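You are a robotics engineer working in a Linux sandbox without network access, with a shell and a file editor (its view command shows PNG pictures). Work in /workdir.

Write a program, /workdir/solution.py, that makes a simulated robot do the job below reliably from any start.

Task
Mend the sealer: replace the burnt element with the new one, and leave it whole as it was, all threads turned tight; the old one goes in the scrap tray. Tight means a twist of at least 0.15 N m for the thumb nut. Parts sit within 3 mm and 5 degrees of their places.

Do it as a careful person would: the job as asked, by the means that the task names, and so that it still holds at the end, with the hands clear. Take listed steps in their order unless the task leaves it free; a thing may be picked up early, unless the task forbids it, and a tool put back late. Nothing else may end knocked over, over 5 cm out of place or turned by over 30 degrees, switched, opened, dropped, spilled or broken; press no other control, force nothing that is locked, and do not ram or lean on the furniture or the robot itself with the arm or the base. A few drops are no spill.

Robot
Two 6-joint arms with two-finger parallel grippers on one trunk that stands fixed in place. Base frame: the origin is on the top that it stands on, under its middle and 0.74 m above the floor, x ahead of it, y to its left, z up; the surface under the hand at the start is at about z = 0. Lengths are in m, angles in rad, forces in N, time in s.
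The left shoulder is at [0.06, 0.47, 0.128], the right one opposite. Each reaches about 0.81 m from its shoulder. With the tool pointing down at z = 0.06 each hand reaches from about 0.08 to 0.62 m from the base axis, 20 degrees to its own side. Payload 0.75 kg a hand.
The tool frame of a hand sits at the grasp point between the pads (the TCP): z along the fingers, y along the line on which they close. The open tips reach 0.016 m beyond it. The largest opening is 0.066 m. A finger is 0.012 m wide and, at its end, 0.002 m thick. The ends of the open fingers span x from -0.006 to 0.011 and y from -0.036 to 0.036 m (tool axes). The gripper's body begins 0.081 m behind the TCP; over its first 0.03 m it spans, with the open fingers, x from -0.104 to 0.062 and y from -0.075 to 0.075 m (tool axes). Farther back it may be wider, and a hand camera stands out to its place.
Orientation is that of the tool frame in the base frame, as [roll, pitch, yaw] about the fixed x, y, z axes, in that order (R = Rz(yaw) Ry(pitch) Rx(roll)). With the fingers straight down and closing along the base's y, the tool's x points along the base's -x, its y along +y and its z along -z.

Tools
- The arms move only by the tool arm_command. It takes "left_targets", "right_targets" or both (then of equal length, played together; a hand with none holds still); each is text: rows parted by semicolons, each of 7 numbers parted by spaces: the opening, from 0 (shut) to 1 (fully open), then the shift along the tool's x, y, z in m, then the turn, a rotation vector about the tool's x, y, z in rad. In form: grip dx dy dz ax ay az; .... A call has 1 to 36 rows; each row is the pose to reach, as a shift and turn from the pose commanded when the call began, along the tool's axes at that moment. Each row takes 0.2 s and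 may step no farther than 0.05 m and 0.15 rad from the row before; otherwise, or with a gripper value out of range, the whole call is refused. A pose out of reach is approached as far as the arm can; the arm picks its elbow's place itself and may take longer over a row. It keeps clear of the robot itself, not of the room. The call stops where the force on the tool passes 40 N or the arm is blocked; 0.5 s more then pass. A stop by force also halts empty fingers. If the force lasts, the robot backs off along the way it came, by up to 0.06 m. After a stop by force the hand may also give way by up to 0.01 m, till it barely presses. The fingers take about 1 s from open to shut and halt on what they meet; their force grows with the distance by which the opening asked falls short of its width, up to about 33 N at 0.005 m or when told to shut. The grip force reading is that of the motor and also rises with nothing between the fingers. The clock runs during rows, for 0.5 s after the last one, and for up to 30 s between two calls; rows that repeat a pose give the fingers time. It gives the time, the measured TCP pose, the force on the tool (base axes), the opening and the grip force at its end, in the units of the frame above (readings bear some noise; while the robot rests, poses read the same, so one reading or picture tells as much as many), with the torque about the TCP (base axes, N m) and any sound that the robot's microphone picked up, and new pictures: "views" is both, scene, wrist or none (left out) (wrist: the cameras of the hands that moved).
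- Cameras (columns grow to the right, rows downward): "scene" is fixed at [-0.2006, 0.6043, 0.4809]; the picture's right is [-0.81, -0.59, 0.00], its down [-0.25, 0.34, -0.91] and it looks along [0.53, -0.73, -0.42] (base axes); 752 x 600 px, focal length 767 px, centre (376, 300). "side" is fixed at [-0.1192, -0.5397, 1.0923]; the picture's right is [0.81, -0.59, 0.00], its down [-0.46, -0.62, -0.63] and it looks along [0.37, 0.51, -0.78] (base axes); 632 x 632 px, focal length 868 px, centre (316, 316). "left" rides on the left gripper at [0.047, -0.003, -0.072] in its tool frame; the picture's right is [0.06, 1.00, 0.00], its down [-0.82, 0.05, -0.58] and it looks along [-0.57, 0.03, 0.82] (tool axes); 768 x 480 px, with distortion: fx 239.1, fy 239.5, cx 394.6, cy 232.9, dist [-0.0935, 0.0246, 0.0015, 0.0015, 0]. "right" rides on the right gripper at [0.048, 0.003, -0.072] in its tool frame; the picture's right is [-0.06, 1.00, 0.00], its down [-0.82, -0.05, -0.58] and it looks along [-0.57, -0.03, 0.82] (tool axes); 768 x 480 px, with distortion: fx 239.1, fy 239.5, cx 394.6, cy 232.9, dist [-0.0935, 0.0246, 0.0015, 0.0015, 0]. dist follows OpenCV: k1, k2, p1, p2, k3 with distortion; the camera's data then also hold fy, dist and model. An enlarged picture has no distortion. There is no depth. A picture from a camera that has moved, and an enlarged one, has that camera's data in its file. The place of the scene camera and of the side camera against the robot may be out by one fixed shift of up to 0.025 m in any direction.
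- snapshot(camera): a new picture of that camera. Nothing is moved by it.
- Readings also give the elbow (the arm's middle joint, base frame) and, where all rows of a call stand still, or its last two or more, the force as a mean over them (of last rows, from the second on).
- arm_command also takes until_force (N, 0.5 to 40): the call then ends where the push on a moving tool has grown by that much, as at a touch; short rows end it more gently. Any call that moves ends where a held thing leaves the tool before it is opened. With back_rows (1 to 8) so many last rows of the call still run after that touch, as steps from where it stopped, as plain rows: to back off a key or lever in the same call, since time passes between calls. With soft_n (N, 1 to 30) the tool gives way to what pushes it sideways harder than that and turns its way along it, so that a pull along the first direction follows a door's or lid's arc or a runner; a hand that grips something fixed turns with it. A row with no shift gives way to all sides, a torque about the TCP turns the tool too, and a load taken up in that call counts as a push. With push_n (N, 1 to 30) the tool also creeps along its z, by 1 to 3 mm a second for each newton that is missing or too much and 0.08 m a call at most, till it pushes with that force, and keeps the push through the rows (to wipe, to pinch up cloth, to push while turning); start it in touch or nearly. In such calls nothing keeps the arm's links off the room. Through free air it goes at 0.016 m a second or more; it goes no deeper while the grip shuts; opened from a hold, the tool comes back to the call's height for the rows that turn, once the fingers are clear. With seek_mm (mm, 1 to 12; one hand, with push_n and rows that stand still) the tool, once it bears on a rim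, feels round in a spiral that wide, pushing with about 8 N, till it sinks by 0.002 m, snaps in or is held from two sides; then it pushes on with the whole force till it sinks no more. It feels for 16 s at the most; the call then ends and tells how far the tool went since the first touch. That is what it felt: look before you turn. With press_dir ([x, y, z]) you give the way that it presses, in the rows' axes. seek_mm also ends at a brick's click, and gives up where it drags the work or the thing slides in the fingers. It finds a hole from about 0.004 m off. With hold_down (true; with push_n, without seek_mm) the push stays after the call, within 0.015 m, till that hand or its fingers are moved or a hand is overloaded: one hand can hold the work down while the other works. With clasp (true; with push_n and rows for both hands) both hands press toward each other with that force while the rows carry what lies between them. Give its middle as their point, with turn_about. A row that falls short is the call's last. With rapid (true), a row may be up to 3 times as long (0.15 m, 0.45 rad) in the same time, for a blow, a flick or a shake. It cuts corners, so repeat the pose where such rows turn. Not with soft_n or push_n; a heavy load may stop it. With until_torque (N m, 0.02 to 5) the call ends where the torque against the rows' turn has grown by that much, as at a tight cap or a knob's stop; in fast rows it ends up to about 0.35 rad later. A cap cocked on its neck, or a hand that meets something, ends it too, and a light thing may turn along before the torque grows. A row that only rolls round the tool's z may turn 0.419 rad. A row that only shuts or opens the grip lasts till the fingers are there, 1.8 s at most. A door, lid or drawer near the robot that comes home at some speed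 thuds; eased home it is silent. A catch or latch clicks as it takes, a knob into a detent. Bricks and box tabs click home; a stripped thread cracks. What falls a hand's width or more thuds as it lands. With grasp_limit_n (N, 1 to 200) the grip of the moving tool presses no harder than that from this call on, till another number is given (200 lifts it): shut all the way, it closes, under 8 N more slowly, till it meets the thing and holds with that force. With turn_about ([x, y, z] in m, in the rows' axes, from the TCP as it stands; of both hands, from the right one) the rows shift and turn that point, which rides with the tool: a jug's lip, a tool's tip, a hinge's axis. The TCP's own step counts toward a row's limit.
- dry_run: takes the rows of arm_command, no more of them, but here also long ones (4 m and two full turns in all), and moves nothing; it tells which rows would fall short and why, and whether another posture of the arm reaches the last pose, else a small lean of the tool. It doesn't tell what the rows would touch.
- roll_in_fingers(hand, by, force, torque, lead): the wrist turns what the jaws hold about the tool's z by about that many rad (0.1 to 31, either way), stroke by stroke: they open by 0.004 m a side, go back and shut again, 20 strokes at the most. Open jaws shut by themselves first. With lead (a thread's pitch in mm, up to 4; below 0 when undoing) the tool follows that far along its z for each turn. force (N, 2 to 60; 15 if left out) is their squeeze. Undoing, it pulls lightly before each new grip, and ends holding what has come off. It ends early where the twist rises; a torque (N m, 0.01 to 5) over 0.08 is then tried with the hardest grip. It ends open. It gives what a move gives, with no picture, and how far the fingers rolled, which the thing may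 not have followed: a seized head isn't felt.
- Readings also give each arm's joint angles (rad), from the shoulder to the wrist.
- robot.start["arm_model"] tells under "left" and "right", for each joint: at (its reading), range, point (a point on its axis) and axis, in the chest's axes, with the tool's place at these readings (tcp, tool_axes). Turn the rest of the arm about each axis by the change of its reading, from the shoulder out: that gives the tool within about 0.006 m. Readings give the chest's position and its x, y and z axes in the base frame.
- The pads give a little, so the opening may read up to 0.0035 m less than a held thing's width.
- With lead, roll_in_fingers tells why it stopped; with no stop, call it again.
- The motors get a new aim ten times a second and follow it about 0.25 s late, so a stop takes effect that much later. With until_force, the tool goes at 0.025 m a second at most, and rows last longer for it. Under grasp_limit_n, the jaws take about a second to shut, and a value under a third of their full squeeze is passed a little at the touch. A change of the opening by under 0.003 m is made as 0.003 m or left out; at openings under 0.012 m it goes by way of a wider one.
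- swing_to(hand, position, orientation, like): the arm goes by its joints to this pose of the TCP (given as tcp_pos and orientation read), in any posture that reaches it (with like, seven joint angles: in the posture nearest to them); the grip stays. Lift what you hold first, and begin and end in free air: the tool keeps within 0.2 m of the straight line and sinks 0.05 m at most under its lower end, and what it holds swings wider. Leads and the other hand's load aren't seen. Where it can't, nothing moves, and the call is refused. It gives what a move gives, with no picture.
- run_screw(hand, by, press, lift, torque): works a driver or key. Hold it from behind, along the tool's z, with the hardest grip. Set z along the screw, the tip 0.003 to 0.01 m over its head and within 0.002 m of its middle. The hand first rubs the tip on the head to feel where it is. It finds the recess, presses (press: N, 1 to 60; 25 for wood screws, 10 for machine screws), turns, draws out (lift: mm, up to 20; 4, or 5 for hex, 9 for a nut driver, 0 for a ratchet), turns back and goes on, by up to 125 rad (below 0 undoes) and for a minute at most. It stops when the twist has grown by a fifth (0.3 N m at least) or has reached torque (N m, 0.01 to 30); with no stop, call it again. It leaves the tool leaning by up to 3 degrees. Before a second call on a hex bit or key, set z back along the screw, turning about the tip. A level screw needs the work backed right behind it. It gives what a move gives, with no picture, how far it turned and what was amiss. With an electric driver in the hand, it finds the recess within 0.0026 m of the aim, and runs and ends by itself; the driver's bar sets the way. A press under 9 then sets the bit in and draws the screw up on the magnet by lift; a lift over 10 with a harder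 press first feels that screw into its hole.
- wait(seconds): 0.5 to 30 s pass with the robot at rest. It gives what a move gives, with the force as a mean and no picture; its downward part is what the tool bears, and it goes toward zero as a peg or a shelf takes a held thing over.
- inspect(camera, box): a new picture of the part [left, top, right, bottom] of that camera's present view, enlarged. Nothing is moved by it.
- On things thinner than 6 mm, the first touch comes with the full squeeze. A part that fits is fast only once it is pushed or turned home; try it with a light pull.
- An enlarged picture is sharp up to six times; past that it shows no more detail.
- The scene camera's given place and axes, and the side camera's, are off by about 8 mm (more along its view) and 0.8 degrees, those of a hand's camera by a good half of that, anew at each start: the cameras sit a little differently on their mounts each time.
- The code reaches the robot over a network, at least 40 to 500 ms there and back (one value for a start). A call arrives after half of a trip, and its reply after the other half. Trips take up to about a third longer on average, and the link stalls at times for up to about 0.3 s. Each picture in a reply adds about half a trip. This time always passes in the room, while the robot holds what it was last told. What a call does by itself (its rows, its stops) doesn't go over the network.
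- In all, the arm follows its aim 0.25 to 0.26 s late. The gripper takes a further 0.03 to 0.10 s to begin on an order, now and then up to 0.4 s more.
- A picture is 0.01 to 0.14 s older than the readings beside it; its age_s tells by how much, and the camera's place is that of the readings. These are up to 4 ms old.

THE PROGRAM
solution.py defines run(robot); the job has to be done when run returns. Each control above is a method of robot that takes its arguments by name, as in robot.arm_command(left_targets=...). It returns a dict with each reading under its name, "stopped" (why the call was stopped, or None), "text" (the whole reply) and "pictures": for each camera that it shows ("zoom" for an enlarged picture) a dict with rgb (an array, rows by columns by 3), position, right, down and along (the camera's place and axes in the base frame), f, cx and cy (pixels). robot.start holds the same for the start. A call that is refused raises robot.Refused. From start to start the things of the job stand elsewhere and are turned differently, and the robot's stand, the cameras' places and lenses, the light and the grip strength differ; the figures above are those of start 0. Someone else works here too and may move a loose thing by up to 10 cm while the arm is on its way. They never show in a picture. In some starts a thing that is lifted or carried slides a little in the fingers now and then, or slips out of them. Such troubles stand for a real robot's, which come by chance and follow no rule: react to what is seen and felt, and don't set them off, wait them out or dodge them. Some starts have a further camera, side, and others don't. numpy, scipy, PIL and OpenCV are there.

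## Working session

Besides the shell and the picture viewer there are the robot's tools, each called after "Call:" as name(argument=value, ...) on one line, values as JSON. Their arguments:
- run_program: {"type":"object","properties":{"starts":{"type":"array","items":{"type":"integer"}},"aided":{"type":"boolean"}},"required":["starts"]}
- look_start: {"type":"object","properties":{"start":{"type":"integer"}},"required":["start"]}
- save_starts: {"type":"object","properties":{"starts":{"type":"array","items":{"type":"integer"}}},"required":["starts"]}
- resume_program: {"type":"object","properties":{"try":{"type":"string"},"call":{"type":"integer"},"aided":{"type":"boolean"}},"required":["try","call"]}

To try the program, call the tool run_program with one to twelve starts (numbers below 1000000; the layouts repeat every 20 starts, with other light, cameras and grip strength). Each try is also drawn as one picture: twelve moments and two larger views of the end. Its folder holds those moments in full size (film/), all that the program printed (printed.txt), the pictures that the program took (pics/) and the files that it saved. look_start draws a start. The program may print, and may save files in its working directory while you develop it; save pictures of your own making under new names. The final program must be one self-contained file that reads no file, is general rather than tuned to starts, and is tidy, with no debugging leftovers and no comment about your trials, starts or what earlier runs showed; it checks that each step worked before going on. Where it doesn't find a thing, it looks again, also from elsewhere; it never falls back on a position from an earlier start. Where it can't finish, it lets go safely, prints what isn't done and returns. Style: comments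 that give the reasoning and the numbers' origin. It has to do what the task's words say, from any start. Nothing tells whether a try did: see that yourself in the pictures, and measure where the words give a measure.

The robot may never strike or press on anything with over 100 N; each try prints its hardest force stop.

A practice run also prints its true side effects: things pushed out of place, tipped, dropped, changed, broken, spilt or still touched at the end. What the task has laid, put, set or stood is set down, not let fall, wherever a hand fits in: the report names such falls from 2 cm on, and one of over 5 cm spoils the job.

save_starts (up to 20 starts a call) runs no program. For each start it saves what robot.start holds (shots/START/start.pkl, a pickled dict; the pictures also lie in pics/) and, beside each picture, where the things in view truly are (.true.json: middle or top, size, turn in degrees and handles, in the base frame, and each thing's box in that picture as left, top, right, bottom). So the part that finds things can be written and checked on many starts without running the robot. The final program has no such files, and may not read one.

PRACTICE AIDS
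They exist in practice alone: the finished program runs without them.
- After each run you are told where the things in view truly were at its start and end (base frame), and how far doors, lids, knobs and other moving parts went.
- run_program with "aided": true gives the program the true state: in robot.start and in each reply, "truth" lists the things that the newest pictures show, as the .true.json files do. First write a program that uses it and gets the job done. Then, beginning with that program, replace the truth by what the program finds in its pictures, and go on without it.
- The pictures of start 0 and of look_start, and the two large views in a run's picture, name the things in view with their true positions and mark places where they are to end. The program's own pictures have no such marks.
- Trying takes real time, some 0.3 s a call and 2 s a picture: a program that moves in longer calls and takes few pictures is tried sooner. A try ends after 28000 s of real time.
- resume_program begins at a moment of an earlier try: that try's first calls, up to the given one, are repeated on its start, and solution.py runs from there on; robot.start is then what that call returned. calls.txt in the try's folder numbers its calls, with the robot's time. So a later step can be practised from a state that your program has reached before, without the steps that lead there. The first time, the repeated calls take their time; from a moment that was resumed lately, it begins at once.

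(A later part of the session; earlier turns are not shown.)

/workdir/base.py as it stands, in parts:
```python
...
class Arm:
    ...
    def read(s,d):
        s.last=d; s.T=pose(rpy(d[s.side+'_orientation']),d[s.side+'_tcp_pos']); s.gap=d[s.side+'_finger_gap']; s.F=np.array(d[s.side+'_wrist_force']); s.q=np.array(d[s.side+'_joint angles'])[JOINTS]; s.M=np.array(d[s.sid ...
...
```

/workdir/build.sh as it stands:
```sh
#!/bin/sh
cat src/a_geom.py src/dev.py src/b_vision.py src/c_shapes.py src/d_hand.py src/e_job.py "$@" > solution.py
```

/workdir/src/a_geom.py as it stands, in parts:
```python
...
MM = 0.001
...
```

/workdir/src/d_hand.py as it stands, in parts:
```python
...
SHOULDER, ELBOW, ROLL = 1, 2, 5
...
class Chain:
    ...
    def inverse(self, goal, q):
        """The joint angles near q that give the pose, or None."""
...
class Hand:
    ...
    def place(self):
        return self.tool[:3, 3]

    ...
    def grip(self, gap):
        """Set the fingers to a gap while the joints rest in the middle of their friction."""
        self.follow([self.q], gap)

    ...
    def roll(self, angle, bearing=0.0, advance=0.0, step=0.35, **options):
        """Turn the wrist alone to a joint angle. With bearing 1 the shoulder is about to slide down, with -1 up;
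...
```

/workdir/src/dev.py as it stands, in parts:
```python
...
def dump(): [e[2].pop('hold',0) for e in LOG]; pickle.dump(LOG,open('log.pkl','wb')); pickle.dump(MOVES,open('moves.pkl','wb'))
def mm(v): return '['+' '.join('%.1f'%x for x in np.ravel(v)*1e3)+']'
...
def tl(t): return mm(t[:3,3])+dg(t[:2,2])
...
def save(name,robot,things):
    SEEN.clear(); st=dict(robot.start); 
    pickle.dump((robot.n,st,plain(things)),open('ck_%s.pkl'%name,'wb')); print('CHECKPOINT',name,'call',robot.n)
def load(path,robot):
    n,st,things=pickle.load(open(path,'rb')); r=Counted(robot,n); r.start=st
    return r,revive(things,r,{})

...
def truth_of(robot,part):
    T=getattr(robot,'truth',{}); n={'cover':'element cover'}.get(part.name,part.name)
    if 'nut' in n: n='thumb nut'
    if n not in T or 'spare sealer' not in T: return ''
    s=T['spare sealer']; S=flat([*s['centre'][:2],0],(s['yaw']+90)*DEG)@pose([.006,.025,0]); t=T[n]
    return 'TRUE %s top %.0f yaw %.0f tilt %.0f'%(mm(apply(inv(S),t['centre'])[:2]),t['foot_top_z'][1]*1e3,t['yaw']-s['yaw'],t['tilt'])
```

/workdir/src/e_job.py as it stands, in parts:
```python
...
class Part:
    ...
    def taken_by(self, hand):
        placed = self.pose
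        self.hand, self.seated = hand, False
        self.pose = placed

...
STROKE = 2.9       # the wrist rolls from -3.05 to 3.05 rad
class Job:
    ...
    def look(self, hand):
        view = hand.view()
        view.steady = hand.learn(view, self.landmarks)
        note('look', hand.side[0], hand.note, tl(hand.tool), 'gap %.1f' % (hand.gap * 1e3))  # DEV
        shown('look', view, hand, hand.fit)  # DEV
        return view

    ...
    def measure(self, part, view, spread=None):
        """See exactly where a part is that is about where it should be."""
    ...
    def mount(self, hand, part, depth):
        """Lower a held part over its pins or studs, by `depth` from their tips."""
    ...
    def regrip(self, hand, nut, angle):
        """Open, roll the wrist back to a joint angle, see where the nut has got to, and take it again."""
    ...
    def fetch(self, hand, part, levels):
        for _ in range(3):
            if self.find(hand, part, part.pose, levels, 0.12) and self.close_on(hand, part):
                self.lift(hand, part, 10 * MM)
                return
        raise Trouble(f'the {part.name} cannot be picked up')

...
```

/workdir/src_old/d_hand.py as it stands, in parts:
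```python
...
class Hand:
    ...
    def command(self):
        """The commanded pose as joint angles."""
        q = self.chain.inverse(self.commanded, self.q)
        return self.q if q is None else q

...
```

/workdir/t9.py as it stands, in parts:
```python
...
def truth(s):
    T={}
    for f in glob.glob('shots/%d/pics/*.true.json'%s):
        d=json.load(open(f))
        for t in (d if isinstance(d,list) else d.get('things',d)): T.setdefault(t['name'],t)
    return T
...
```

```bash
cd /workdir; cat > show.sh <<'E'
#!/bin/sh
# show.sh run from-pattern to-pattern
f=$(ls -d runs/$1*|head -1)/printed.txt
awk "/$2/{p=1} p{print} p&&/$3/{exit}" $f | sed 's/thumb nut at the /nut_/; s/  measure /  m /; s/share //; s/ element/_el/; s/-0\.0/0/g; s/0\.0\b/0/g' | cut -c1-${4:-175}
E
chmod +x show.sh; ./show.sh 013 "step_element" "step_nut_on.*1" | grep -v "^look" | head -120
```

```text
===== ('step_element', ()) pic 45
  find new_el 0.99 205 [116.1 47.3 25.6][0.1 -0.1 -5.9] TRUE [115.3 48.9] top 25 yaw -6 tilt 0
  m new_el 0.90 187 [115.4 48.1 25.1][0 -0.1 -6.2] moved [-0.8 0.7 -0.5][-0.1 0 -0.2] TRUE [115.3 48.9] top 25 yaw -6 tilt 0
  m new_el 0.97 201 [115.3 48.2 25.2][0 -0.1 -6.1] moved [-0.2 0.1 0.1][0 0 0.1] TRUE [115.3 48.9] top 25 yaw -6 tilt 0
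  settle 2.6 [0 0 0 5.0 -14.2 0] miss [-0.7 0.5 -0.9 6.5 5.2 -1.6] -> 1.2
  settle 1.2 [0 0 0 -4.5 -4.2 0] miss [0.2 0.4 -2.3 5.6 4.5 -0.1] -> 1.2
  settle 1.2 [0 0 0 -6.1 0 0] miss [-0.2 -0.6 0.4 -1.2 -2.1 0.6] -> 0.6
  m new_el 0.96 200 [115.4 48.6 25.1][0.1 -0.1 -6.1] moved [0.1 0.4 0][0.1 0 0] TRUE [115.3 48.9] top 25 yaw -6 tilt 0
  settle 1.2 [0 0 -4.4 0 9.9 0] miss [-0.3 -2.0 -1.2 1.3 1.0 0.6] -> 1.0
  settle 1.0 [0 0 5.0 0 -5.3 0] miss [0.6 0.8 6.9 -0.5 -10.2 0.4] -> 1.5
  grasp off by [-0.3 -0.1 2.4][-0.9 0.5 0]
  m new_el 0.97 189 [113.9 48.4 41.0][0.2 0.3 -6.1] moved [-0.3 -0.6 -0.1][0 0 0.1] TRUE [114.3 48.9] top 41 yaw -6 tilt 0
  m new_el 0.98 192 [-1.4 2.1 101.6][-0.4 0 0.2] moved [0.1 0.2 0.5][-0.4 0 0] TRUE [-1.5 1.9] top 101 yaw 0 tilt 0
  m new_el 0.98 192 [-1.4 2.1 101.5][-0.4 0 0.3] moved [0 0 0][0 0 0] TRUE [-1.5 1.9] top 101 yaw 0 tilt 0
  m new_el 0.96 188 [1.3 1.2 85.8][1.0 -0.3 -0.1] moved [0 -0.1 -0.2][0.2 0 0] TRUE [1.5 1.9] top 88 yaw 0 tilt 1
  settle 1.9 [0 0 0 2.3 5.7 -2.8] miss [-0.9 0.5 -0.5 0.1 -1.8 -0.1] -> 1.0
  settle 1.0 [0 0 0 2.1 2.7 0] miss [0.2 -0.5 -0.3 3.6 2.8 -2.9] -> 1.4
  settle 1.4 [0 0 0 -4.4 -2.7 0] miss [0.4 -0.4 -2.0 -3.9 -1.3 0.5] -> 1.6
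  settle 1.6 [0 0 0 2.9 4.3 0] miss [0.5 0.4 -0.5 1.5 -1.4 -1.2] -> 1.2
  m new_el 0.97 189 [0.1 0.9 86.5][0.8 0.1 0.1] moved [0 0 0][0 0 0] TRUE [0.5 0.9] top 89 yaw 0 tilt 1
  aim [-0.2 0.4 -0.3][0.2 0.5 0.1] hover [6.2]
  m new_el 1.00 195 [-0.2 -0.4 73.4][-0.3 0.8 0] moved [0 0 0.2][0.1 0 0] TRUE [-0.6 -0.1] top 73 yaw 0 tilt 1
  mounted [0.4] [ -6.6 -10.8   4.2]
  m new_el 0.97 202 [-0.4 -0.5 73.3][-0.3 0.8 0.2] moved [-0.5 -0.1 0.5][0.1 0 0.1] TRUE [-0.6 -0.1] top 73 yaw 0 tilt 0
CHECKPOINT 5 call 242
===== ('step_cover_on', ()) pic 56
  find cover 0.99 215 [-109.6 -4.2 18.3][0 -0.2 -0.1] TRUE [-127.6 -3.9] top 19 yaw 0 tilt 0
  m cover 0.92 160 [-109.8 -3.9 18.5][0 0 -0.3] moved [-0.2 0.3 0.2][0 0.2 -0.3] TRUE [-127.6 -3.9] top 19 yaw 0 tilt 0
  m cover 0.96 159 [-109.8 -3.6 18.7][-0.1 0.3 -0.3] moved [0 0.2 0.1][0 0.2 0.1] TRUE [-127.6 -3.9] top 19 yaw 0 tilt 0
  settle 2.0 [0 0 0 7.9 -8.4 0] miss [0 -0.1 -5.6 -8.4 1.4 3.4] -> 2.1
  settle 2.1 [0 0 0 8.2 8.6 -3.7] miss [0.5 -0.2 0.9 -7.9 -3.9 7.0] -> 1.4
  settle 1.4 [0 0 0 6.9 2.4 -6.0] miss [1.6 -0.3 0.6 -3.1 4.5 0.5] -> 1.3
  settle 1.3 [0 0 0 0 -5.5 2.8] miss [2.2 -0.7 0.4 -3.8 -8.8 6.6] -> 1.8
  m cover 0.97 156 [-109.9 -3.7 18.9][-0.1 0.3 -0.2] moved [-0.1 0 0.2][0 0.1 0.1] TRUE [-127.6 -3.9] top 19 yaw 0 tilt 0
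  settle 2.2 [-9.0 0 0 25.6 11.4 -25.9] miss [1.7 0.6 -0.6 -1.8 3.3 2.5] -> 1.0
  settle 1.1 [0 0 0 -2.9 -2.7 0] miss [0.2 -0.8 0.1 -0.5 -0.6 -3.0] -> 0.9
  grasp off by [-0.4 -0.2 -1.0][-0.2 1.5 -0.3]
  m cover 0.95 128 [-107.8 -1.4 43.0][1.0 -0.4 -0.1] moved [0.5 0 0.1][-0.1 -0.2 0.1] TRUE [-126.6 -0.9] top 45 yaw 0 tilt 1
  m cover 0.97 131 [2.0 1.0 108.3][-0.2 -0.1 0.6] moved [0 0 0][0 0 0] TRUE [-16.5 1.2] top 108 yaw 1 tilt 0
  m cover 0.97 131 [2.0 1.0 108.2][-0.2 -0.1 0.6] moved [0 0 0][0 0 0] TRUE [-16.5 1.2] top 108 yaw 1 tilt 0
  m cover 0.90 123 [-0.1 1.8 98.0][1.4 -0.2 0] moved [0 -0.2 0.7][0.6 -0.1 0] TRUE [-18.5 2.2] top 99 yaw 0 tilt 1
  settle 2.1 [0 4.1 0 -4.7 4.8 0] miss [-0.1 0.3 0.6 0 1.6 -2.8] -> 0.8
  m cover 0.98 132 [-0.1 0 95.1][0.1 0.1 0.2] moved [0 0.1 -0.5][-0.5 0.1 0] TRUE [-18.6 0.2] top 95 yaw 0 tilt 0
  aim [-0.3 -0.3 -0.1][-0.3 0.3 0.2] hover [4.1]
  m cover 0.90 122 [-0.4 -0.7 77.8][0.1 1.2 0.1] moved [0 -0.1 0.9][1.7 0 -0.1] TRUE [-19.6 -0.8] top 78 yaw 0 tilt 1
  mounted [0.8] [-3.1 -5.6  3.8]
  m cover 0.93 154 [-0.6 -0.7 76.7][0 0.7 0.1] moved [-0.5 -0.5 0.8][-0.1 -0.5 0] TRUE [-19.6 -0.8] top 77 yaw 0 tilt 0
CHECKPOINT 6 call 272
===== ('step_nut_on', (0,)) pic 67
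  find nut_front 1.00 96 [-134.3 -137.3 18.3][0 0 173.3] TRUE [-137.9 -189.7] top 18 yaw 82 tilt 0
  m nut_front 1.00 96 [-133.2 -138.7 18.6][0 0 173.0] moved [-1.2 1.2 0.3][0 0 -0.2] TRUE [-137.9 -189.7] top 18 yaw 82 tilt 0
  m nut_front 1.00 96 [-133.7 -138.4 18.4][0 0.1 172.8] moved [0.5 -0.2 -0.2][0 0 -0.2] TRUE [-137.9 -189.7] top 18 yaw 82 tilt 0
  settle 3.9 [0 0 0 0 -22.6 3.0] miss [0.2 1.2 -0.4 -2.7 -2.1 3.2] -> 1.1
  settle 1.1 [0 0 0 4.3 2.2 -4.1] miss [-0.9 -1.9 1.0 4.6 -12.5 -6.6] -> 2.1
  settle 2.1 [0 0 0 -3.1 11.6 4.7] miss [-1.2 0 0.3 -4.8 -5.0 -3.8] -> 1.4
  settle 1.4 [0 0 0 7.5 4.3 0] miss [-0.3 -0.8 -0.3 2.8 -1.2 -2.2] -> 0.9
  m nut_front 1.00 96 [-133.8 -138.2 18.1][0 0.1 172.6] moved [0.1 -0.1 -0.3][0 0 -0.2] TRUE [-137.9 -189.7] top 18 yaw 82 tilt 0
  settle 1.2 [0 4.6 0 0 0 0] miss [1.1 -5.6 -0.1 -2.3 -2.1 0.7] -> 1.5
  settle 1.5 [0 4.9 0 0 3.7 3.4] miss [0.5 1.7 -0.6 -3.9 -4.5 2.7] -> 1.2
  grasp off by [-0.9 -0.8 0.1][-0.5 1.2 0]
  m nut_front 1.00 67 [-130.2 -133.2 49.5][-1.8 -3.2 167.3] moved [-0.7 -1.1 0.8][0.6 0.1 -5.2] TRUE [-137.9 -189.7] top 18 yaw 82 tilt 0
  m nut_front 0.88 59 [-32.9 68.6 107.1][0.2 0.6 161.5] moved [0.1 -0.1 -0.2][0.2 0 -0.5] TRUE [-137.9 -189.7] top 18 yaw 82 tilt 0
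  m nut_front 0.90 60 [-33.0 68.5 107.0][0.2 0.7 161.2] moved [0 0 0][0.1 0 -0.3] TRUE [-137.9 -189.7] top 18 yaw 82 tilt 0
  m nut_front 0.98 65 [-34.7 69.4 92.8][-0.1 0 154.7] moved [-0.1 0 0][0 0.1 -0.4] TRUE [-137.9 -189.7] top 18 yaw 82 tilt 0
  settle 2.4 [0 -4.2 0 0 -4.9 168.3] miss [-0.8 6.7 -1.2 2.3 3.4 -3.7] -> 2.0
  settle 2.0 [0 -6.0 0 0 -2.1 0] miss [0.3 5.6 -5.3 0.3 5.8 0.4] -> 1.2
  settle 1.2 [0 0 0 -2.9 0 -63.4] miss [-0.3 1.6 -4.2 1.5 5.6 -2.5] -> 0.8
  m nut_front 0.98 65 [-34.2 70.3 94.2][0 -0.1 148.9] moved [0 0.1 0.2][-0.1 -0.1 -0.1] TRUE [-137.9 -189.7] top 18 yaw 82 tilt 0
  aim [-0.3 0 0.1][0.1 0.5 148.9] hover [4.2]
  m nut_front 1.00 67 [-34.3 69.8 85.6][-0.1 1.4 149.0] moved [0 0 -0.1][-0.1 0.1 0.1] TRUE [-137.9 -189.7] top 18 yaw 82 tilt 0
  mounted [0.1] [ -7.  -13.2   3.7]
stroke True q6 2.89 twist 04 [-2.7 -3.5  4.1]
  m nut_front 0.99 95 [-34.1 70 85.0][-0.2 0.5 148.9] moved [0 -0.3 -0.5][-0.6 -0.1 0] TRUE [-137.9 -189.7] top 18 yaw 82 tilt 0
  settle 1.2 [0 0 -5.0 0 7.5 0] miss [0 -0.8 -12.9 -1.0 15.5 0.7] -> 2.5
  settle 2.5 [0 0 14.4 0 -17.6 0] miss [0.3 -0.3 -14.7 0 5.9 0] -> 3.3
  nut in tool [-2.4 0.5 12.6]
stroke True q6 2.90 twist 07 [1.  1.  8.6]
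  m nut_front 1.00 92 [-33.8 70 84.2][-0.4 0.2 148.9] moved [-0.3 -0.2 -0.8][-0.3 0.1 -0.1] TRUE [-137.9 -189.7] top 18 yaw 82 tilt 0
  settle 2.7 [0 -28.1 55.7 -6.4 -50.1 2.8] miss [0.3 0.7 -1.0 -0.5 -4.4 -0.4] -> 0.9
  nut in tool [-0.9 0.2 7.9]
stroke True q6 2.90 twist 04 [ -4.3 -11.1   3.5]
  m nut_front 1.00 96 [-33.9 70.1 83.7][-0.5 0.2 147.9] moved [0.1 0 -0.5][0 0 -0.9] TRUE [-137.9 -189.7] top 18 yaw 82 tilt 0
  nut in tool [-0.9 0 7.6]
stroke True q6 2.90 twist 02 [ -4.8 -11.6  -0.2]
  m nut_front 1.00 96 [-33.8 70.2 82.9][-0.4 0.2 160.9] moved [0 -0.1 -0.8][0 -0.1 13.0] TRUE [-137.9 -189.7] top 18 yaw 82 tilt 0
  settle 3.4 [0 0 0 0 19.6 5.6] miss [0.1 0.7 -1.9 0.6 4.2 -4.1] -> 0.8
  nut in tool [0.6 -0.2 9.0]
stroke True q6 2.90 twist 01 [0.6 0.4 9.7]
  m nut_front 1.00 96 [-33.8 70 82.0][-0.4 0.3 150.4] moved [-0.1 0.1 -0.9][0.1 0 -10.5] TRUE [-137.9 -189.7] top 18 yaw 82 tilt 0
  settle 1.4 [0 0 5.1 4.7 -4.3 4.8] miss [-0.3 0.8 -2.8 2.6 1.2 -1.3] -> 0.9
  nut in tool [-0.2 0.4 8.5]
stroke True q6 2.90 twist 07 [ -4.7 -10.4  -0.4]
  m nut_front 0.99 95 [-34.2 70 81.3][-0.4 0.2 139.4] moved [0.3 0.1 -0.7][0 0 -10.9] TRUE [-137.9 -189.7] top 18 yaw 82 tilt 0
  settle 2.3 [0 0 0 0 12.5 5.2] miss [-0.2 1.1 -2.6 -0.9 5.7 3.0] -> 1.1
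  settle 1.1 [0 0 0 0 -2.7 -3.2] miss [-0.4 -1.0 -2.2 -0.9 -9.3 -2.3] -> 2.4
  nut in tool [-2.6 -0.3 9.1]
stroke True q6 2.90 twist 05 [-1.2 -1.1  5.9]
  m nut_front 1.00 96 [-34.0 70.1 80.4][-0.4 0.1 129.4] moved [-0.1 -0.2 -0.9][-0.1 0 -10] TRUE [-137.9 -190.7] top 18 yaw 82 tilt 0
  settle 2.6 [0 -30.5 50.9 0 -42.9 9.2] miss [-0.2 1.4 -1.4 -2.0 3.2 -2.3] -> 0.6
  nut in tool [0.5 -0.5 7.7]
stroke True q6 2.89 twist -0.12 [ -3.9 -10.    3.8]
  m nut_front 0.98 94 [-34.1 69.9 79.7][-0.5 0.1 121.6] moved [0 0.3 -0.7][0 0.1 -7.8] TRUE [-137.9 -190.7] top 18 yaw 82 tilt 0
  settle 1.2 [0 0 -5.4 0 9.8 11.1] miss [-1.0 -0.5 2.6 0.9 -5.8 -0.3] -> 0.7
  nut in tool [-0.4 -0.1 7.5]
STOP stopped in row 14 (right hand): the held thing left the tool; the commanded pose is now the measured one | time: 642.8 left_tcp_pos: [0.1904, 0.2592, 0.2218] left_orienta
stroke False q6 -0.23 twist 0.02 [ 0.8 -0.7  0.4]
  m nut_front 0.26 25 [-33.5 72.3 76.5][-0.4 -0.1 100.2] moved [1.7 -1.8 -3.2][-0.1 -0.1 -21.4] TRUE [-137.0 -201.0] top 18 yaw 83 tilt 0
CHECKPOINT 7 call 354
===== ('step_nut_on', (1,)) pic 86
```

```bash
cd /workdir; ./show.sh 013 "step_nut_on.*1" "zzz" 150 | head -22; echo; ./show.sh 013 "begin" "step_cover_off" 130| grep -v "settle" | sed 's/TRUE.*//' | head -64
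```

```text
===== ('step_nut_on', (1,)) pic 86
look r 0.75 n 176 reach 12 moved [-1.8 -0.9 -1.4] [-128.1 -43.7 180.2][-0.1 0.6] gap 66.0
  find nut_hinge 0.95 91 [-137.6 -194.3 18.2][0 0 -157.2] TRUE [-137.0 -201.0] top 18 yaw 83 tilt 0
look r 0.38 n 8 reach 23 moved [0 0 0] [-137.5 -197.4 73.2][0 0.7] gap 31.0
  m nut_hinge 1.00 96 [-139.4 -193.9 17.7][0 -0.1 -157.6] moved [1.5 -1.1 -0.5][0 0 -0.4] TRUE [-137.0 -201.0] top 18 yaw 83 tilt 0
look r 0.00 n 0 reach 30 moved [0 0 0] [-138.9 -196.1 43.4][0.1 0.8] gap 31.0
  m nut_hinge 1.00 96 [-139.8 -193.1 17.1][-0.1 -0.1 -157.5] moved [0.1 -0.9 -0.6][0 0 0.1] TRUE [-137.0 -201.0] top 18 yaw 83 tilt 0
  settle 7.9 [10.6 13.2 0 0 -50.7 12.4] miss [-10.4 -13.6 4.5 10.3 -10.9 -22.1] -> 2.1
  settle 2.3 [13.4 8.9 0 -15.1 4.2 28.4] miss [-7.9 -2.8 2.8 7.9 -6.7 -16.4] -> 0.9
look r 0.00 n 0 reach 30 moved [0 0 0] [-138.3 -191.7 25.8][-0.3 0.6] gap 31.0
  m nut_hinge 0.24 21 [-139.5 -193.9 16.9][-0.1 -0.1 -158.0] moved [0 0.8 -0.3][0 0 -0.5] TRUE [-137.0 -204.0] top 29 yaw 73 tilt 47
look r 0.85 n 192 reach 20 moved [-0.9 -4.8 1.1] [-127.8 -47.1 174.3][0 -0.9] gap 66.0
  find nut_hinge 0.55 53 [-142.3 -200.3 18.4][0 0 -157.6] TRUE [-137.0 -204.0] top 29 yaw 73 tilt 47
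look r 0.78 n 250 reach 9 moved [0.7 -1.2 3.4] [-20.5 -43.8 185.3][-0.3 0.9] gap 66.0
  find nut_hinge 0.24 23 [-26.7 -237.4 17.8][0 0 -157.4] TRUE [-137.0 -204.0] top 29 yaw 73 tilt 47
look r 0.62 n 110 reach 13 moved [-1.2 0.3 -1.0] [25.7 -39.2 153.2][28.2 1.2] gap 66.0
  find nut_hinge 0.00 0 [-258.2 -311.4 18.0][0 0 -157.5] TRUE [-137.0 -204.0] top 29 yaw 73 tilt 47
look r 0.89 n 210 reach 10 moved [-1.3 -0.6 -0.2] [-131.1 -42.9 183.3][0 0.9] gap 66.0
  find nut_hinge 0.52 50 [-141.2 -202.1 18.0][0 0 -157.6] TRUE [-137.0 -204.0] top 29 yaw 73 tilt 47
look r 0.76 n 251 reach 7 moved [2.2 -0.8 0.2] [-18.4 -45.8 183.5][0 0] gap 66.0
  find nut_hinge 0.24 23 [-26.5 -237.3 17.8][0 0 -157.3] TRUE [-137.0 -204.0] top 29 yaw 73 tilt 47
look r 0.61 n 105 reach 12 moved [-0.5 0.3 -0.7] [25.8 -41.8 155.5][28.5 1.1] gap 66.0

===== ('begin', ()) pic 0
sealer 0.96 372 [303.3 -50.1 10.3][1.6 -0.6 -0.6]
fingers left [0.8 6.6 -2.5][-0.1 0.1 0.3] 1.00
fingers right [-3.1 3.2 -5.3][0.1 -0.1 -0.5] 0.96
sealer 0.92 281 [-7.3 -3.9 2.8][2.0 -0.2 -0.6]
look r 0.93 n 284 reach 30 moved [0.7 6.7 -1.3] [-12.7 -28.4 182.0][-0.2 -2.1] gap 66.0
  m cover 1.00 185 [0.1 0 77.1][0.1 -0.1 0] moved [0.1 0 0.1][0.1 -0.1 0] 
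CHECKPOINT 1 call 8
===== ('step_nuts_off', ()) pic 1
look r 0.97 n 227 reach 18 moved [-0.5 -1.0 -0.2] [-35.3 -69.7 131.1][-0.1 -0.1] gap 31.0
  m nut_hinge 0.93 89 [-33.9 -70.2 79.2][0 0 0] moved [0.1 -0.2 0.2][0 0 0] 
look r 0.97 n 199 reach 6 moved [0.4 -0.2 0.2] [-33.8 -67.8 104.6][0.1 0.1] gap 31.0
  m nut_hinge 0.97 93 [-33.9 -69.9 79.6][0 0 -0.1] moved [0 0.3 0.4][0 0 -0.1] 
look r 0.86 n 134 reach 10 moved [0.1 -0.2 -0.2] [-34.0 -68.9 89.6][0.5 0.3] gap 31.0
  m nut_hinge 0.99 92 [-33.9 -70.1 79.6][0 0 -0.2] moved [0 -0.2 0][0 0 -0.1] 
  grasp off by [0.4 0.1 -1.5][0.4 0.4 0.1]
  m nut_hinge 0.95 91 [-33.9 -70.1 80.2][-0.1 0.2 -3.7] moved [0 0 0.7][-0.1 0.2 -3.5] 
  nut in tool [0.8 0.6 7.4]
  m nut_hinge 0.99 89 [-34.0 -70.2 81.3][-0.2 0.3 -2.4] moved [-0.2 -0.1 1.0][-0.1 0.1 1.2] 
  nut in tool [-0.1 0.1 7.2]
  m nut_hinge 0.99 95 [-33.9 -70 81.9][-0.2 0.2 5.5] moved [0.1 0.2 0.7][0 -0.1 7.9] 
  nut in tool [0.3 -0.5 7.8]
  m nut_hinge 1.00 96 [-34.0 -70 83.2][-0.1 0.1 -4.1] moved [-0.1 0 1.3][0.1 0 -9.5] 
  nut in tool [0.8 -0.2 8.0]
  m nut_hinge 1.00 96 [-33.7 -70.3 84.0][-0.2 0.2 -3.1] moved [0.3 -0.2 0.8][-0.1 0 1.0] 
  nut in tool [0.8 -0.3 7.9]
  m nut_hinge 1.00 96 [-33.8 -70.3 84.9][-0.1 0.2 6.3] moved [-0.1 -0.1 0.9][0 0 9.4] 
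  nut in tool [0 0.3 7.9]
  m nut_hinge 1.00 96 [-34.2 -70.1 85.4][-0.2 0.3 -4.6] moved [-0.4 0.3 0.5][0 0.1 -11.0] 
  nut in tool [0.3 0 7.6]
  m nut_hinge 1.00 96 [-33.9 -70.4 85.7][-0.2 0.3 -2.4] moved [0.3 -0.2 0.3][0 0 2.3] 
  nut in tool [0.1 0 8.5]
  m nut_hinge 1.00 96 [-34.0 -70.2 85.9][-0.2 0.3 5.8] moved [-0.1 0.2 0.2][0 0 8.2] 
  nut in tool [-0.2 -0.2 5.9]
heights [80.2 81.3 81.9 83.2 84.0 84.9 85.4 85.7 85.9]
look r 0.82 n 157 reach 16 moved [-0.4 0.9 -0.1] [-34.7 -70.8 121.4][1.0 1.1] gap 24.6
  m nut_hinge 0.99 69 [-34.2 -70.7 115.0][-1.7 -2.2 115.3] moved [0.4 0.2 -0.5][0 -0.3 0.9] 
look r 0.94 n 17 reach 30 moved [0 0 0] [-136.9 -189.3 49.3][-0.4 -1.1] gap 24.6
  m nut_hinge 1.00 70 [-136.9 -189.0 42.8][0.1 0 -157.7] moved [0 0 -0.1][0.1 0 -1.2] 
  set down [2.5 1.7 0.5][1.3 -1.0 -0.1] [-0.8 -4.9  7.9]
look r 0.72 n 21 reach 30 moved [0 0 0] [-135.3 -192.1 51.5][-0.3 -2.0] gap 30.6
  m nut_hinge 1.00 96 [-136.3 -193.9 18.9][-0.9 -2.3 -157.3] moved [0.4 0.9 0.7][0 0 -0.1] 
look r 0.96 n 158 reach 28 moved [1.3 -0.4 -0.7] [-33.7 69.6 131.3][-0.1 -0.6] gap 30.6
  m nut_front 0.91 87 [-34.0 70.1 79.1][0 0 0.4] moved [0 0.1 0.1][0 0 0.4] 
look r 0.88 n 121 reach 6 moved [0.3 -0.4 -0.1] [-33.9 70.4 102.1][-0.1 -0.3] gap 30.6
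  m nut_front 1.00 96 [-34.0 70.2 79.3][0 0 -0.2] moved [0 0.1 0.1][0 0 -0.6] 
look r 1.00 n 114 reach 9 moved [0.1 -0.4 -0.3] [-33.1 70 88.3][-0.5 -1.6] gap 30.4
  m nut_front 0.97 89 [-33.9 70 79.3][0 0 -0.4] moved [0.1 -0.2 0][0 0 -0.2] 
  grasp off by [0.5 0.4 -1.4][-1.0 1.6 0]
  m nut_front 0.98 94 [-34.0 69.9 80.2][-0.2 0 3.4] moved [-0.2 -0.1 1.0][-0.2 0 3.8] 
  nut in tool [-0.2 0 7.6]
  m nut_front 1.00 96 [-34.0 69.6 81.2][-0.3 0 2.8] moved [0.1 -0.3 0.9][0 0 -0.6] 
  nut in tool [1.5 0.1 6.3]
  m nut_front 0.99 95 [-36.8 69.1 82.1][-0.2 0 -13.8] moved [-2.9 -0.4 0.9][0 0 -16.6] 
  nut in tool [-1.0 1.0 7.8]
  m nut_front 1.00 95 [-37.6 68.8 82.9][-0.4 0 -26.7] moved [-0.6 -0.4 0.8][-0.2 0 -12.9] 
  nut in tool [1.3 0.4 7.9]
  m nut_front 1.00 93 [-38.7 68.5 84.0][-0.4 0 -26.7] moved [-0.8 -0.8 1.1][0 0 0] 
  nut in tool [0.1 0 8.5]
  m nut_front 1.00 96 [-38.6 68.3 84.7][-0.3 -0.1 -16.0] moved [0.2 -0.1 0.7][0.2 -0.1 10.7] 
  nut in tool [-0.4 -0.9 7.4]
  m nut_front 1.00 96 [-38.6 68.3 85.6][-0.5 -0.1 -25.8] moved [0 0 0.9][-0.2 0 -9.8] 
  nut in tool [0.7 -0.5 9.0]
  m nut_front 1.00 96 [-38.6 68.5 85.7][-0.4 -0.1 -22.9] moved [0 0.1 0.1][0.1 0 2.9] 
```

```bash
cd /workdir; cat > x7.py <<'E'

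def tq(h): return float(np.array(h.reply[h.side+'_ft_torque'])@h.read[:3,2])
def run(robot):
    robot,(job,k)=load('/workdir/runs/013_start3/ck_6.pkl',robot); h=job.right; nut=job.nuts[1]
    try:
        job.fetch(h,nut,[nut.height]); job.mount(h,nut,4.5*MM); nut.taken_by(None)
        for _ in range(12):
            h.roll(STROKE,1,1*MM); job.regrip(h,nut,-STROKE)
            if nut.place[2]<80.6*MM: break
        save('near',robot,[job,0])
        for a in np.arange(-2.6,2.9,.3):
            h.roll(a,0); print('%.2f lag %.1f tq %.3f gap %.1f gf %.1f'%(h.q[ROLL],1e3*(h.command[ROLL]-h.q[ROLL]),tq(h),h.gap*1e3,h.reply['right_grip_force']),truth_of(robot,nut))
            if abs(tq(h))>.12: break
        print(h.reply['text'])
    finally: dump()
E
sh build.sh x7.py; cat > t13.py <<'E'
import pickle,numpy as np,sys,glob
np.set_printoptions(precision=1,suppress=True,linewidth=170)
M=[m for r in sys.argv[1:] for f in glob.glob('runs/%s*/moves.pkl'%r) for m in pickle.load(open(f,'rb'))]
for side in ('right','left'):
  for j in range(6):
    out=[]
    for w in (1,-1):
        for name,sel in (('fast',lambda m:abs(m[6][j])>.02),('slow',lambda m:abs(m[6][j])<=.02)):
            v=np.array([(m[4][j]-m[3][j])*1e3 for m in M if m[0]==side and m[2][j]==w and m[7] and sel(m)])
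            out.append('%+d %s n%2d %5.1f ±%4.1f'%(w,name,len(v),np.median(v) if len(v) else 0,v.std() if len(v) else 0))
    print(side[0],j,' | '.join(out))
E
python t13.py 013
```

```text
r 0 +1 fast n 7   1.5 ± 4.3 | +1 slow n 9  -2.0 ± 4.9 | -1 fast n 4   4.0 ± 4.9 | -1 slow n 4   4.3 ± 1.9
r 1 +1 fast n22 -11.1 ± 8.4 | +1 slow n20 -10.3 ± 6.0 | -1 fast n 8  23.9 ± 6.0 | -1 slow n18  29.9 ± 8.5
r 2 +1 fast n26  -8.3 ± 5.7 | +1 slow n 7  -6.8 ± 2.9 | -1 fast n 6  13.9 ±11.1 | -1 slow n10   7.8 ± 2.9
r 3 +1 fast n 1  -7.1 ± 0.0 | +1 slow n14  -5.1 ± 5.0 | -1 fast n 3   7.6 ± 2.6 | -1 slow n 7   0.2 ± 3.6
r 4 +1 fast n15  -4.5 ± 7.0 | +1 slow n 3  -2.4 ± 0.3 | -1 fast n29   2.8 ± 4.3 | -1 slow n 1  -1.1 ± 0.0
r 5 +1 fast n11  -6.8 ± 8.0 | +1 slow n 4   0.3 ± 4.2 | -1 fast n 7   5.1 ± 6.9 | -1 slow n 6   8.1 ± 4.6
l 0 +1 fast n 2  -2.0 ± 2.0 | +1 slow n 2  -4.8 ± 1.1 | -1 fast n 2   3.0 ± 4.6 | -1 slow n 0   0.0 ± 0.0
l 1 +1 fast n 2  -7.1 ± 6.4 | +1 slow n 3  -9.2 ± 6.0 | -1 fast n 4  11.5 ± 6.8 | -1 slow n 3  32.2 ± 4.3
l 2 +1 fast n 7  -6.4 ± 8.9 | +1 slow n 1  -2.7 ± 0.0 | -1 fast n 2  15.6 ± 3.5 | -1 slow n 1   2.3 ± 0.0
l 3 +1 fast n 0   0.0 ± 0.0 | +1 slow n 0   0.0 ± 0.0 | -1 fast n 0   0.0 ± 0.0 | -1 slow n 5   4.4 ± 3.2
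l 4 +1 fast n 5  -5.1 ± 3.4 | +1 slow n 0   0.0 ± 0.0 | -1 fast n 5   3.9 ± 7.6 | -1 slow n 1   1.0 ± 0.0
l 5 +1 fast n 2  -1.0 ± 1.0 | +1 slow n 3  -5.7 ± 2.2 | -1 fast n 2   5.6 ± 6.7 | -1 slow n 0   0.0 ± 0.0
```

Call:
resume_program(try="013_start3", call=272, aided=true)

```text
start 3: the program crashed; ended at 638 s after 98 calls; force stops 0; side effects: sp nut0 is still touched; picture: runs/014_start3/film.png
truly, at the start (base frame, m): new element middle [0.408, -0.015, 0.021], turned -95.0 degrees; element cover middle [0.278, -0.065, 0.067], turned -90.0 degrees; thumb nut middle [0.263, 0.005, 0.07], turned -90.0 degrees; thumb nut middle [0.263, -0.135, 0.07], turned -90.0 degrees; burnt element middle [0.297, -0.065, 0.069], turned -90.0 degrees; scrap top [0.327, 0.175, 0.004], turned -90.0 degrees; spare sealer arm middle [0.297, -0.35, 0.25], turned to 125.0 degrees (shut 0.0, open 125.0); spare sealer middle [0.291, -0.09, 0.056], turned -90.0 degrees; scrap tray middle [0.327, 0.175, 0.013], turned -90.0 degrees; element rest middle [0.408, -0.015, 0.008], turned -95.0 degrees; leaflet middle [0.587, -0.172, 0.133], turned -89.0 degrees; bottle cap middle [0.237, 0.405, 0.011], turned 90.0 degrees; refill bottle middle [0.327, 0.465, 0.07], turned -168.0 degrees
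truly, at the end (base frame, m): new element middle [0.293, -0.066, 0.069], turned -89.0 degrees; element cover middle [0.275, -0.067, 0.067], turned -89.0 degrees; thumb nut middle [0.258, 0.004, 0.07], turned 133.0 degrees; thumb nut middle [0.159, -0.258, 0.009], turned -7.0 degrees; burnt element middle [0.326, 0.176, 0.009], turned -180.0 degrees; scrap top [0.327, 0.175, 0.004], turned -90.0 degrees; spare sealer middle [0.288, -0.091, 0.056], turned -89.0 degrees; element rest middle [0.408, -0.016, 0.008], turned -95.0 degrees; scrap tray middle [0.327, 0.175, 0.013], turned -90.0 degrees; bottle cap middle [0.237, 0.405, 0.011], turned 90.0 degrees; bottle cap middle [0.237, 0.465, 0.011], turned 90.0 degrees; refill bottle middle [0.327, 0.465, 0.07], turned -168.0 degrees; bottle cap middle [0.237, 0.525, 0.011], turned 90.0 degrees; refill bottle middle [0.412, 0.465, 0.07], turned -121.0 degrees; refill bottle middle [0.327, 0.55, 0.07], turned 98.0 degrees; leaflet middle [0.587, -0.172, 0.133], turned -89.0 degrees
truly, parts that move: spare sealer arm turns from 0 (shut) to 125 (open) degrees: 125 at the start, 125 to 125 on the way, 125 at the end
0] TRUE [-137.9 -189.7] top 18 yaw 82 tilt 0
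  settle 5.2 [0.0 0.0 23.7 0.0 -8.5 0.0] miss [-0.4 -1.3 -7.8 0.3 -1.0 -0.6] -> 2.5
  settle 2.5 [0.0 0.0 9.4 0.0 0.0 0.0] miss [0.2 2.0 -10.7 0.0 7.5 0.5] -> 1.6
  nut in tool [-0.7 0.4 10.4]
  measure thumb nut at the front 1.00 96 [-33.9 69.9 84.7][0.2 -0.5 -178.7] moved [-0.1 0.1 -0.9][-0.0 0.1 3.7] TRUE [-137.9 -189.7] top 18 yaw 82 tilt 0
  settle 3.9 [0.0 0.0 19.9 0.0 -12.4 -4.5] miss [1.5 0.7 1.9 -2.0 -2.2 -6.1] -> 0.9
  nut in tool [0.2 0.1 7.1]
  measure thumb nut at the front 0.98 94 [-34.1 70.0 83.9][0.3 -0.4 -158.3] moved [0.2 -0.1 -0.8][-0.1 0.2 20.3] TRUE [-137.9 -189.7] top 18 yaw 82 tilt 0
  settle 1.6 [0.0 0.0 0.0 -3.4 7.2 -3.1] miss [0.3 1.2 -3.3 -2.7 3.7 0.7] -> 0.9
  nut in tool [-0.0 -0.5 8.0]
  measure thumb nut at the front 1.00 94 [-33.9 69.9 83.2][0.3 -0.4 -152.1] moved [-0.2 0.2 -0.7][0.0 0.0 6.2] TRUE [-137.9 -189.7] top 18 yaw 82 tilt 0
  settle 2.3 [0.0 0.0 0.0 -5.5 10.8 0.0] miss [-0.7 -0.3 0.4 2.1 -8.0 -1.1] -> 1.7
  settle 1.7 [0.0 0.0 0.0 0.0 7.6 0.0] miss [0.5 -0.4 1.1 -0.9 4.4 0.9] -> 1.4
  nut in tool [1.2 -0.2 8.8]
  measure thumb nut at the front 1.00 96 [-33.8 70.0 82.1][0.1 -0.5 -147.2] moved [-0.1 -0.0 -1.1][-0.0 -0.1 4.9] TRUE [-137.9 -189.7] top 18 yaw 82 tilt 0
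  settle 1.4 [0.0 -36.3 65.9 0.0 -72.4 -3.9] miss [0.5 -3.4 1.2 -0.9 0.0 -2.5] -> 0.9
  nut in tool [0.3 -0.4 9.4]
  measure thumb nut at the front 1.00 96 [-34.1 69.9 81.2][0.1 -0.4 -150.0] moved [0.2 -0.1 -0.9][-0.1 0.0 -2.8] TRUE [-137.9 -189.7] top 18 yaw 82 tilt 0
  nut in tool [0.8 -0.2 8.6]
  measure thumb nut at the front 0.98 94 [-34.0 69.9 80.3][0.1 -0.5 -151.7] moved [-0.1 -0.0 -0.9][0.1 -0.0 -1.7] TRUE [-137.9 -189.7] top 18 yaw 82 tilt 0
  settle 1.8 [0.0 0.0 6.8 0.0 0.0 -2.8] miss [-0.1 0.4 1.2 -0.2 -1.1 3.8] -> 0.5
  nut in tool [0.2 -0.2 7.3]
CHECKPOINT near call 369
Traceback (most recent call last):
  File "solution.py", line 1301, in run
    h.roll(a,0); print('%.2f lag %.1f tq %.3f gap %.1f gf %.1f'%(h.q[ROLL],1e3*(h.command[ROLL]-h.q[ROLL]),tq(h),h.gap*1e3,h.reply['right_grip_force']),truth_of(robot,nut))
                                                                                ^^^^^^^^^
AttributeError: 'Hand' object has no attribute 'command'. Did you mean: 'commanded'?
```

```bash
cd /workdir; cat > x7.py <<'E'

def tq(h): return float(np.array(h.reply[h.side+'_ft_torque'])@h.read[:3,2])
def run(robot):
    robot,(job,k)=load('/workdir/runs/014_start3/ck_near.pkl',robot); h=job.right; nut=job.nuts[1]
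    def pr(): print('%.3f lag %.1f tq %.3f gap %.1f gf %.1f'%(h.q[ROLL],1e3*(h.chain.inverse(h.commanded,h.q)[ROLL]-h.q[ROLL]),tq(h),h.gap*1e3,h.reply['right_grip_force']),tl(h.tool)[:18],robot.truth.get('spare sealer',{}).get('yaw'))
    try:
        n=0
        for k in range(2):
          for a in np.arange(-2.6,2.9,.3):
            h.roll(a,0); pr()
            if abs(tq(h))>.09: n+=1
            if n>4: break
          if n>4: break
          job.regrip(h,nut,-STROKE)
        print(h.reply['text'][-900:])
        job.measure(nut,job.look(h))
    finally: dump()
E
sh build.sh x7.py
```

```text
(no output)
```

Call:
resume_program(try="014_start3", call=369)

```text
start 3: the program ran to its end; ended at 657 s after 17 calls; force stops 0; side effects: sp nut0 is still touched; picture: runs/015_start3/film.png
truly, at the start (base frame, m): new element middle [0.408, -0.015, 0.021], turned -95.0 degrees; element cover middle [0.278, -0.065, 0.067], turned -90.0 degrees; thumb nut middle [0.263, 0.005, 0.07], turned -90.0 degrees; thumb nut middle [0.263, -0.135, 0.07], turned -90.0 degrees; burnt element middle [0.297, -0.065, 0.069], turned -90.0 degrees; scrap top [0.327, 0.175, 0.004], turned -90.0 degrees; spare sealer arm middle [0.297, -0.35, 0.25], turned to 125.0 degrees (shut 0.0, open 125.0); spare sealer middle [0.291, -0.09, 0.056], turned -90.0 degrees; scrap tray middle [0.327, 0.175, 0.013], turned -90.0 degrees; element rest middle [0.408, -0.015, 0.008], turned -95.0 degrees; leaflet middle [0.587, -0.172, 0.133], turned -89.0 degrees; bottle cap middle [0.237, 0.405, 0.011], turned 90.0 degrees; refill bottle middle [0.327, 0.465, 0.07], turned -168.0 degrees
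truly, at the end (base frame, m): new element middle [0.293, -0.066, 0.069], turned -89.0 degrees; element cover middle [0.275, -0.067, 0.067], turned -89.0 degrees; thumb nut middle [0.258, 0.004, 0.07], turned -54.0 degrees; thumb nut middle [0.159, -0.258, 0.009], turned -7.0 degrees; burnt element middle [0.326, 0.176, 0.009], turned -180.0 degrees; scrap top [0.327, 0.175, 0.004], turned -90.0 degrees; spare sealer middle [0.288, -0.091, 0.056], turned -89.0 degrees; element rest middle [0.408, -0.016, 0.008], turned -95.0 degrees; scrap tray middle [0.327, 0.175, 0.013], turned -90.0 degrees; bottle cap middle [0.237, 0.405, 0.011], turned 90.0 degrees; bottle cap middle [0.237, 0.465, 0.011], turned 90.0 degrees; bottle cap middle [0.237, 0.525, 0.011], turned 90.0 degrees; refill bottle middle [0.412, 0.465, 0.07], turned -121.0 degrees; refill bottle middle [0.327, 0.55, 0.07], turned 98.0 degrees; leaflet middle [0.587, -0.172, 0.133], turned -89.0 degrees; bottle cap middle [0.237, 0.585, 0.011], turned 90.0 degrees
truly, parts that move: spare sealer arm turns from 0 (shut) to 125 (open) degrees: 125 at the start, 125 to 125 on the way, 125 at the end
-2.605 lag 4.7 tq -0.046 gap 24.8 gf 32.6 [-34.4 69.7 87.0][ None
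-2.300 lag 0.5 tq -0.057 gap 24.8 gf 32.8 [-34.5 69.7 87.0][ None
-2.007 lag 6.8 tq -0.039 gap 24.8 gf 33.2 [-34.5 69.9 86.9][ None
-1.702 lag 2.5 tq -0.044 gap 24.8 gf 33.0 [-34.5 70.0 86.9][ None
-1.402 lag 2.3 tq -0.072 gap 24.8 gf 32.8 [-34.6 70.0 86.9][ None
-1.100 lag 0.3 tq -0.044 gap 24.8 gf 33.4 [-34.4 70.2 86.8][ None
-0.805 lag 4.6 tq -0.077 gap 24.8 gf 33.4 [-34.3 70.3 86.8][ None
-0.499 lag -0.7 tq 0.012 gap 24.8 gf 33.6 [-34.1 70.3 86.9][ None
-0.203 lag 3.0 tq -0.052 gap 24.8 gf 33.3 [-34.0 70.3 86.8][ None
0.096 lag 3.7 tq -0.077 gap 24.8 gf 33.1 [-33.8 70.5 86.8][ None
0.402 lag -2.0 tq 0.030 gap 23.8 gf 32.9 [-33.8 70.4 86.8][ None
0.674 lag 26.3 tq -0.376 gap 23.1 gf 32.9 [-33.5 70.3 86.8][ None
0.959 lag 41.4 tq -0.615 gap 23.5 gf 32.8 [-33.6 70.0 86.9][ None
1.290 lag 9.6 tq -0.186 gap 24.2 gf 32.7 [-37.6 70.4 86.7][ None
1.580 lag 19.8 tq -0.291 gap 22.6 gf 32.7 [-40.5 72.6 86.8][ None
1.893 lag 7.2 tq -0.156 gap 20.8 gf 32.8 [-42.1 75.6 87.0][ None
time: 656.7
left_tcp_pos: [0.1901, 0.2592, 0.2217]
left_orientation: [3.137, 0.035, 3.123]
left_wrist_force: [0.1, 0.0, 0.0]
left_ft_torque: [-0.01, 0.01, -0.01]
left_finger_gap: 0.0299
left_grip_force: 0.0
left_joint angles: [1.044, -0.377, 0.0, 1.972, -0.033, 1.532, 1.026]
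left_elbow: [0.032, 0.518, 0.4291]
right_tcp_pos: [0.2467, 0.0159, 0.0902]
right_orientation: [3.112, -0.04, 2.436]
right_wrist_force: [-0.2, 2.0, -2.1]
right_ft_torque: [-0.08, 0.06, 0.16]
right_finger_gap: 0.0208
right_grip_force: 32.8
right_joint angles: [1.192, 0.593, 0.0, 1.157, 0.03, 1.349, 1.892]
right_elbow: [0.14, -0.2679, 0.343]
right joints allow a turn about the tool's z of: [1.047, -4.887]
chest position: [0.0001, -0.0002, 0.1281]
chest axes: [[1.0, 0.0, -0.0001], [0.0, 1.0, 0.0], [0.0001, 0.0, 1.0]]
look r share 0.85 n 84 reach 15 moved [0.1 0.3 0.1] [-41.9 75.9 87.1][-0.3 0.6] gap 20.8
  measure thumb nut at the front 1.00 69 [-34.9 70.1 79.9][0.1 -0.5 -149.2] moved [0.7 -0.6 -0.4][-0.0 0.0 2.5]
```

```bash
cd /workdir; cat > x7.py <<'E'

def tq(h): return float(np.array(h.reply[h.side+'_ft_torque'])@h.read[:3,2])
def run(robot):
    robot,(job,k)=load('/workdir/runs/014_start3/ck_near.pkl',robot); h=job.right; nut=job.nuts[1]
    def pr(pic=True):
        t=tq(h); s='%.3f lag %.1f tq %.3f gap %.1f'%(h.q[ROLL],1e3*(h.chain.inverse(h.commanded,h.q)[ROLL]-h.q[ROLL]),t,h.gap*1e3)
        y=[x['yaw'] for x in robot.snapshot(camera='right')['truth'] if x['name']=='thumb nut' and x['centre'][2]>.05] if pic else ''
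        print(s,mm(h.place),y); return t
    try:
        h.roll(-0.1,0); pr(); a=-.1
        while a<1.2:
            a+=.07; h.roll(a,0)
            if pr()<-.4: break
        h.grip(nut.opening); pr(); h.grip(0); pr()
        a=h.q[ROLL]
        for i in range(14):
            a-=.04; h.roll(a,0); pr()
    finally: dump()
E
sh build.sh x7.py
```

```text
(no output)
```

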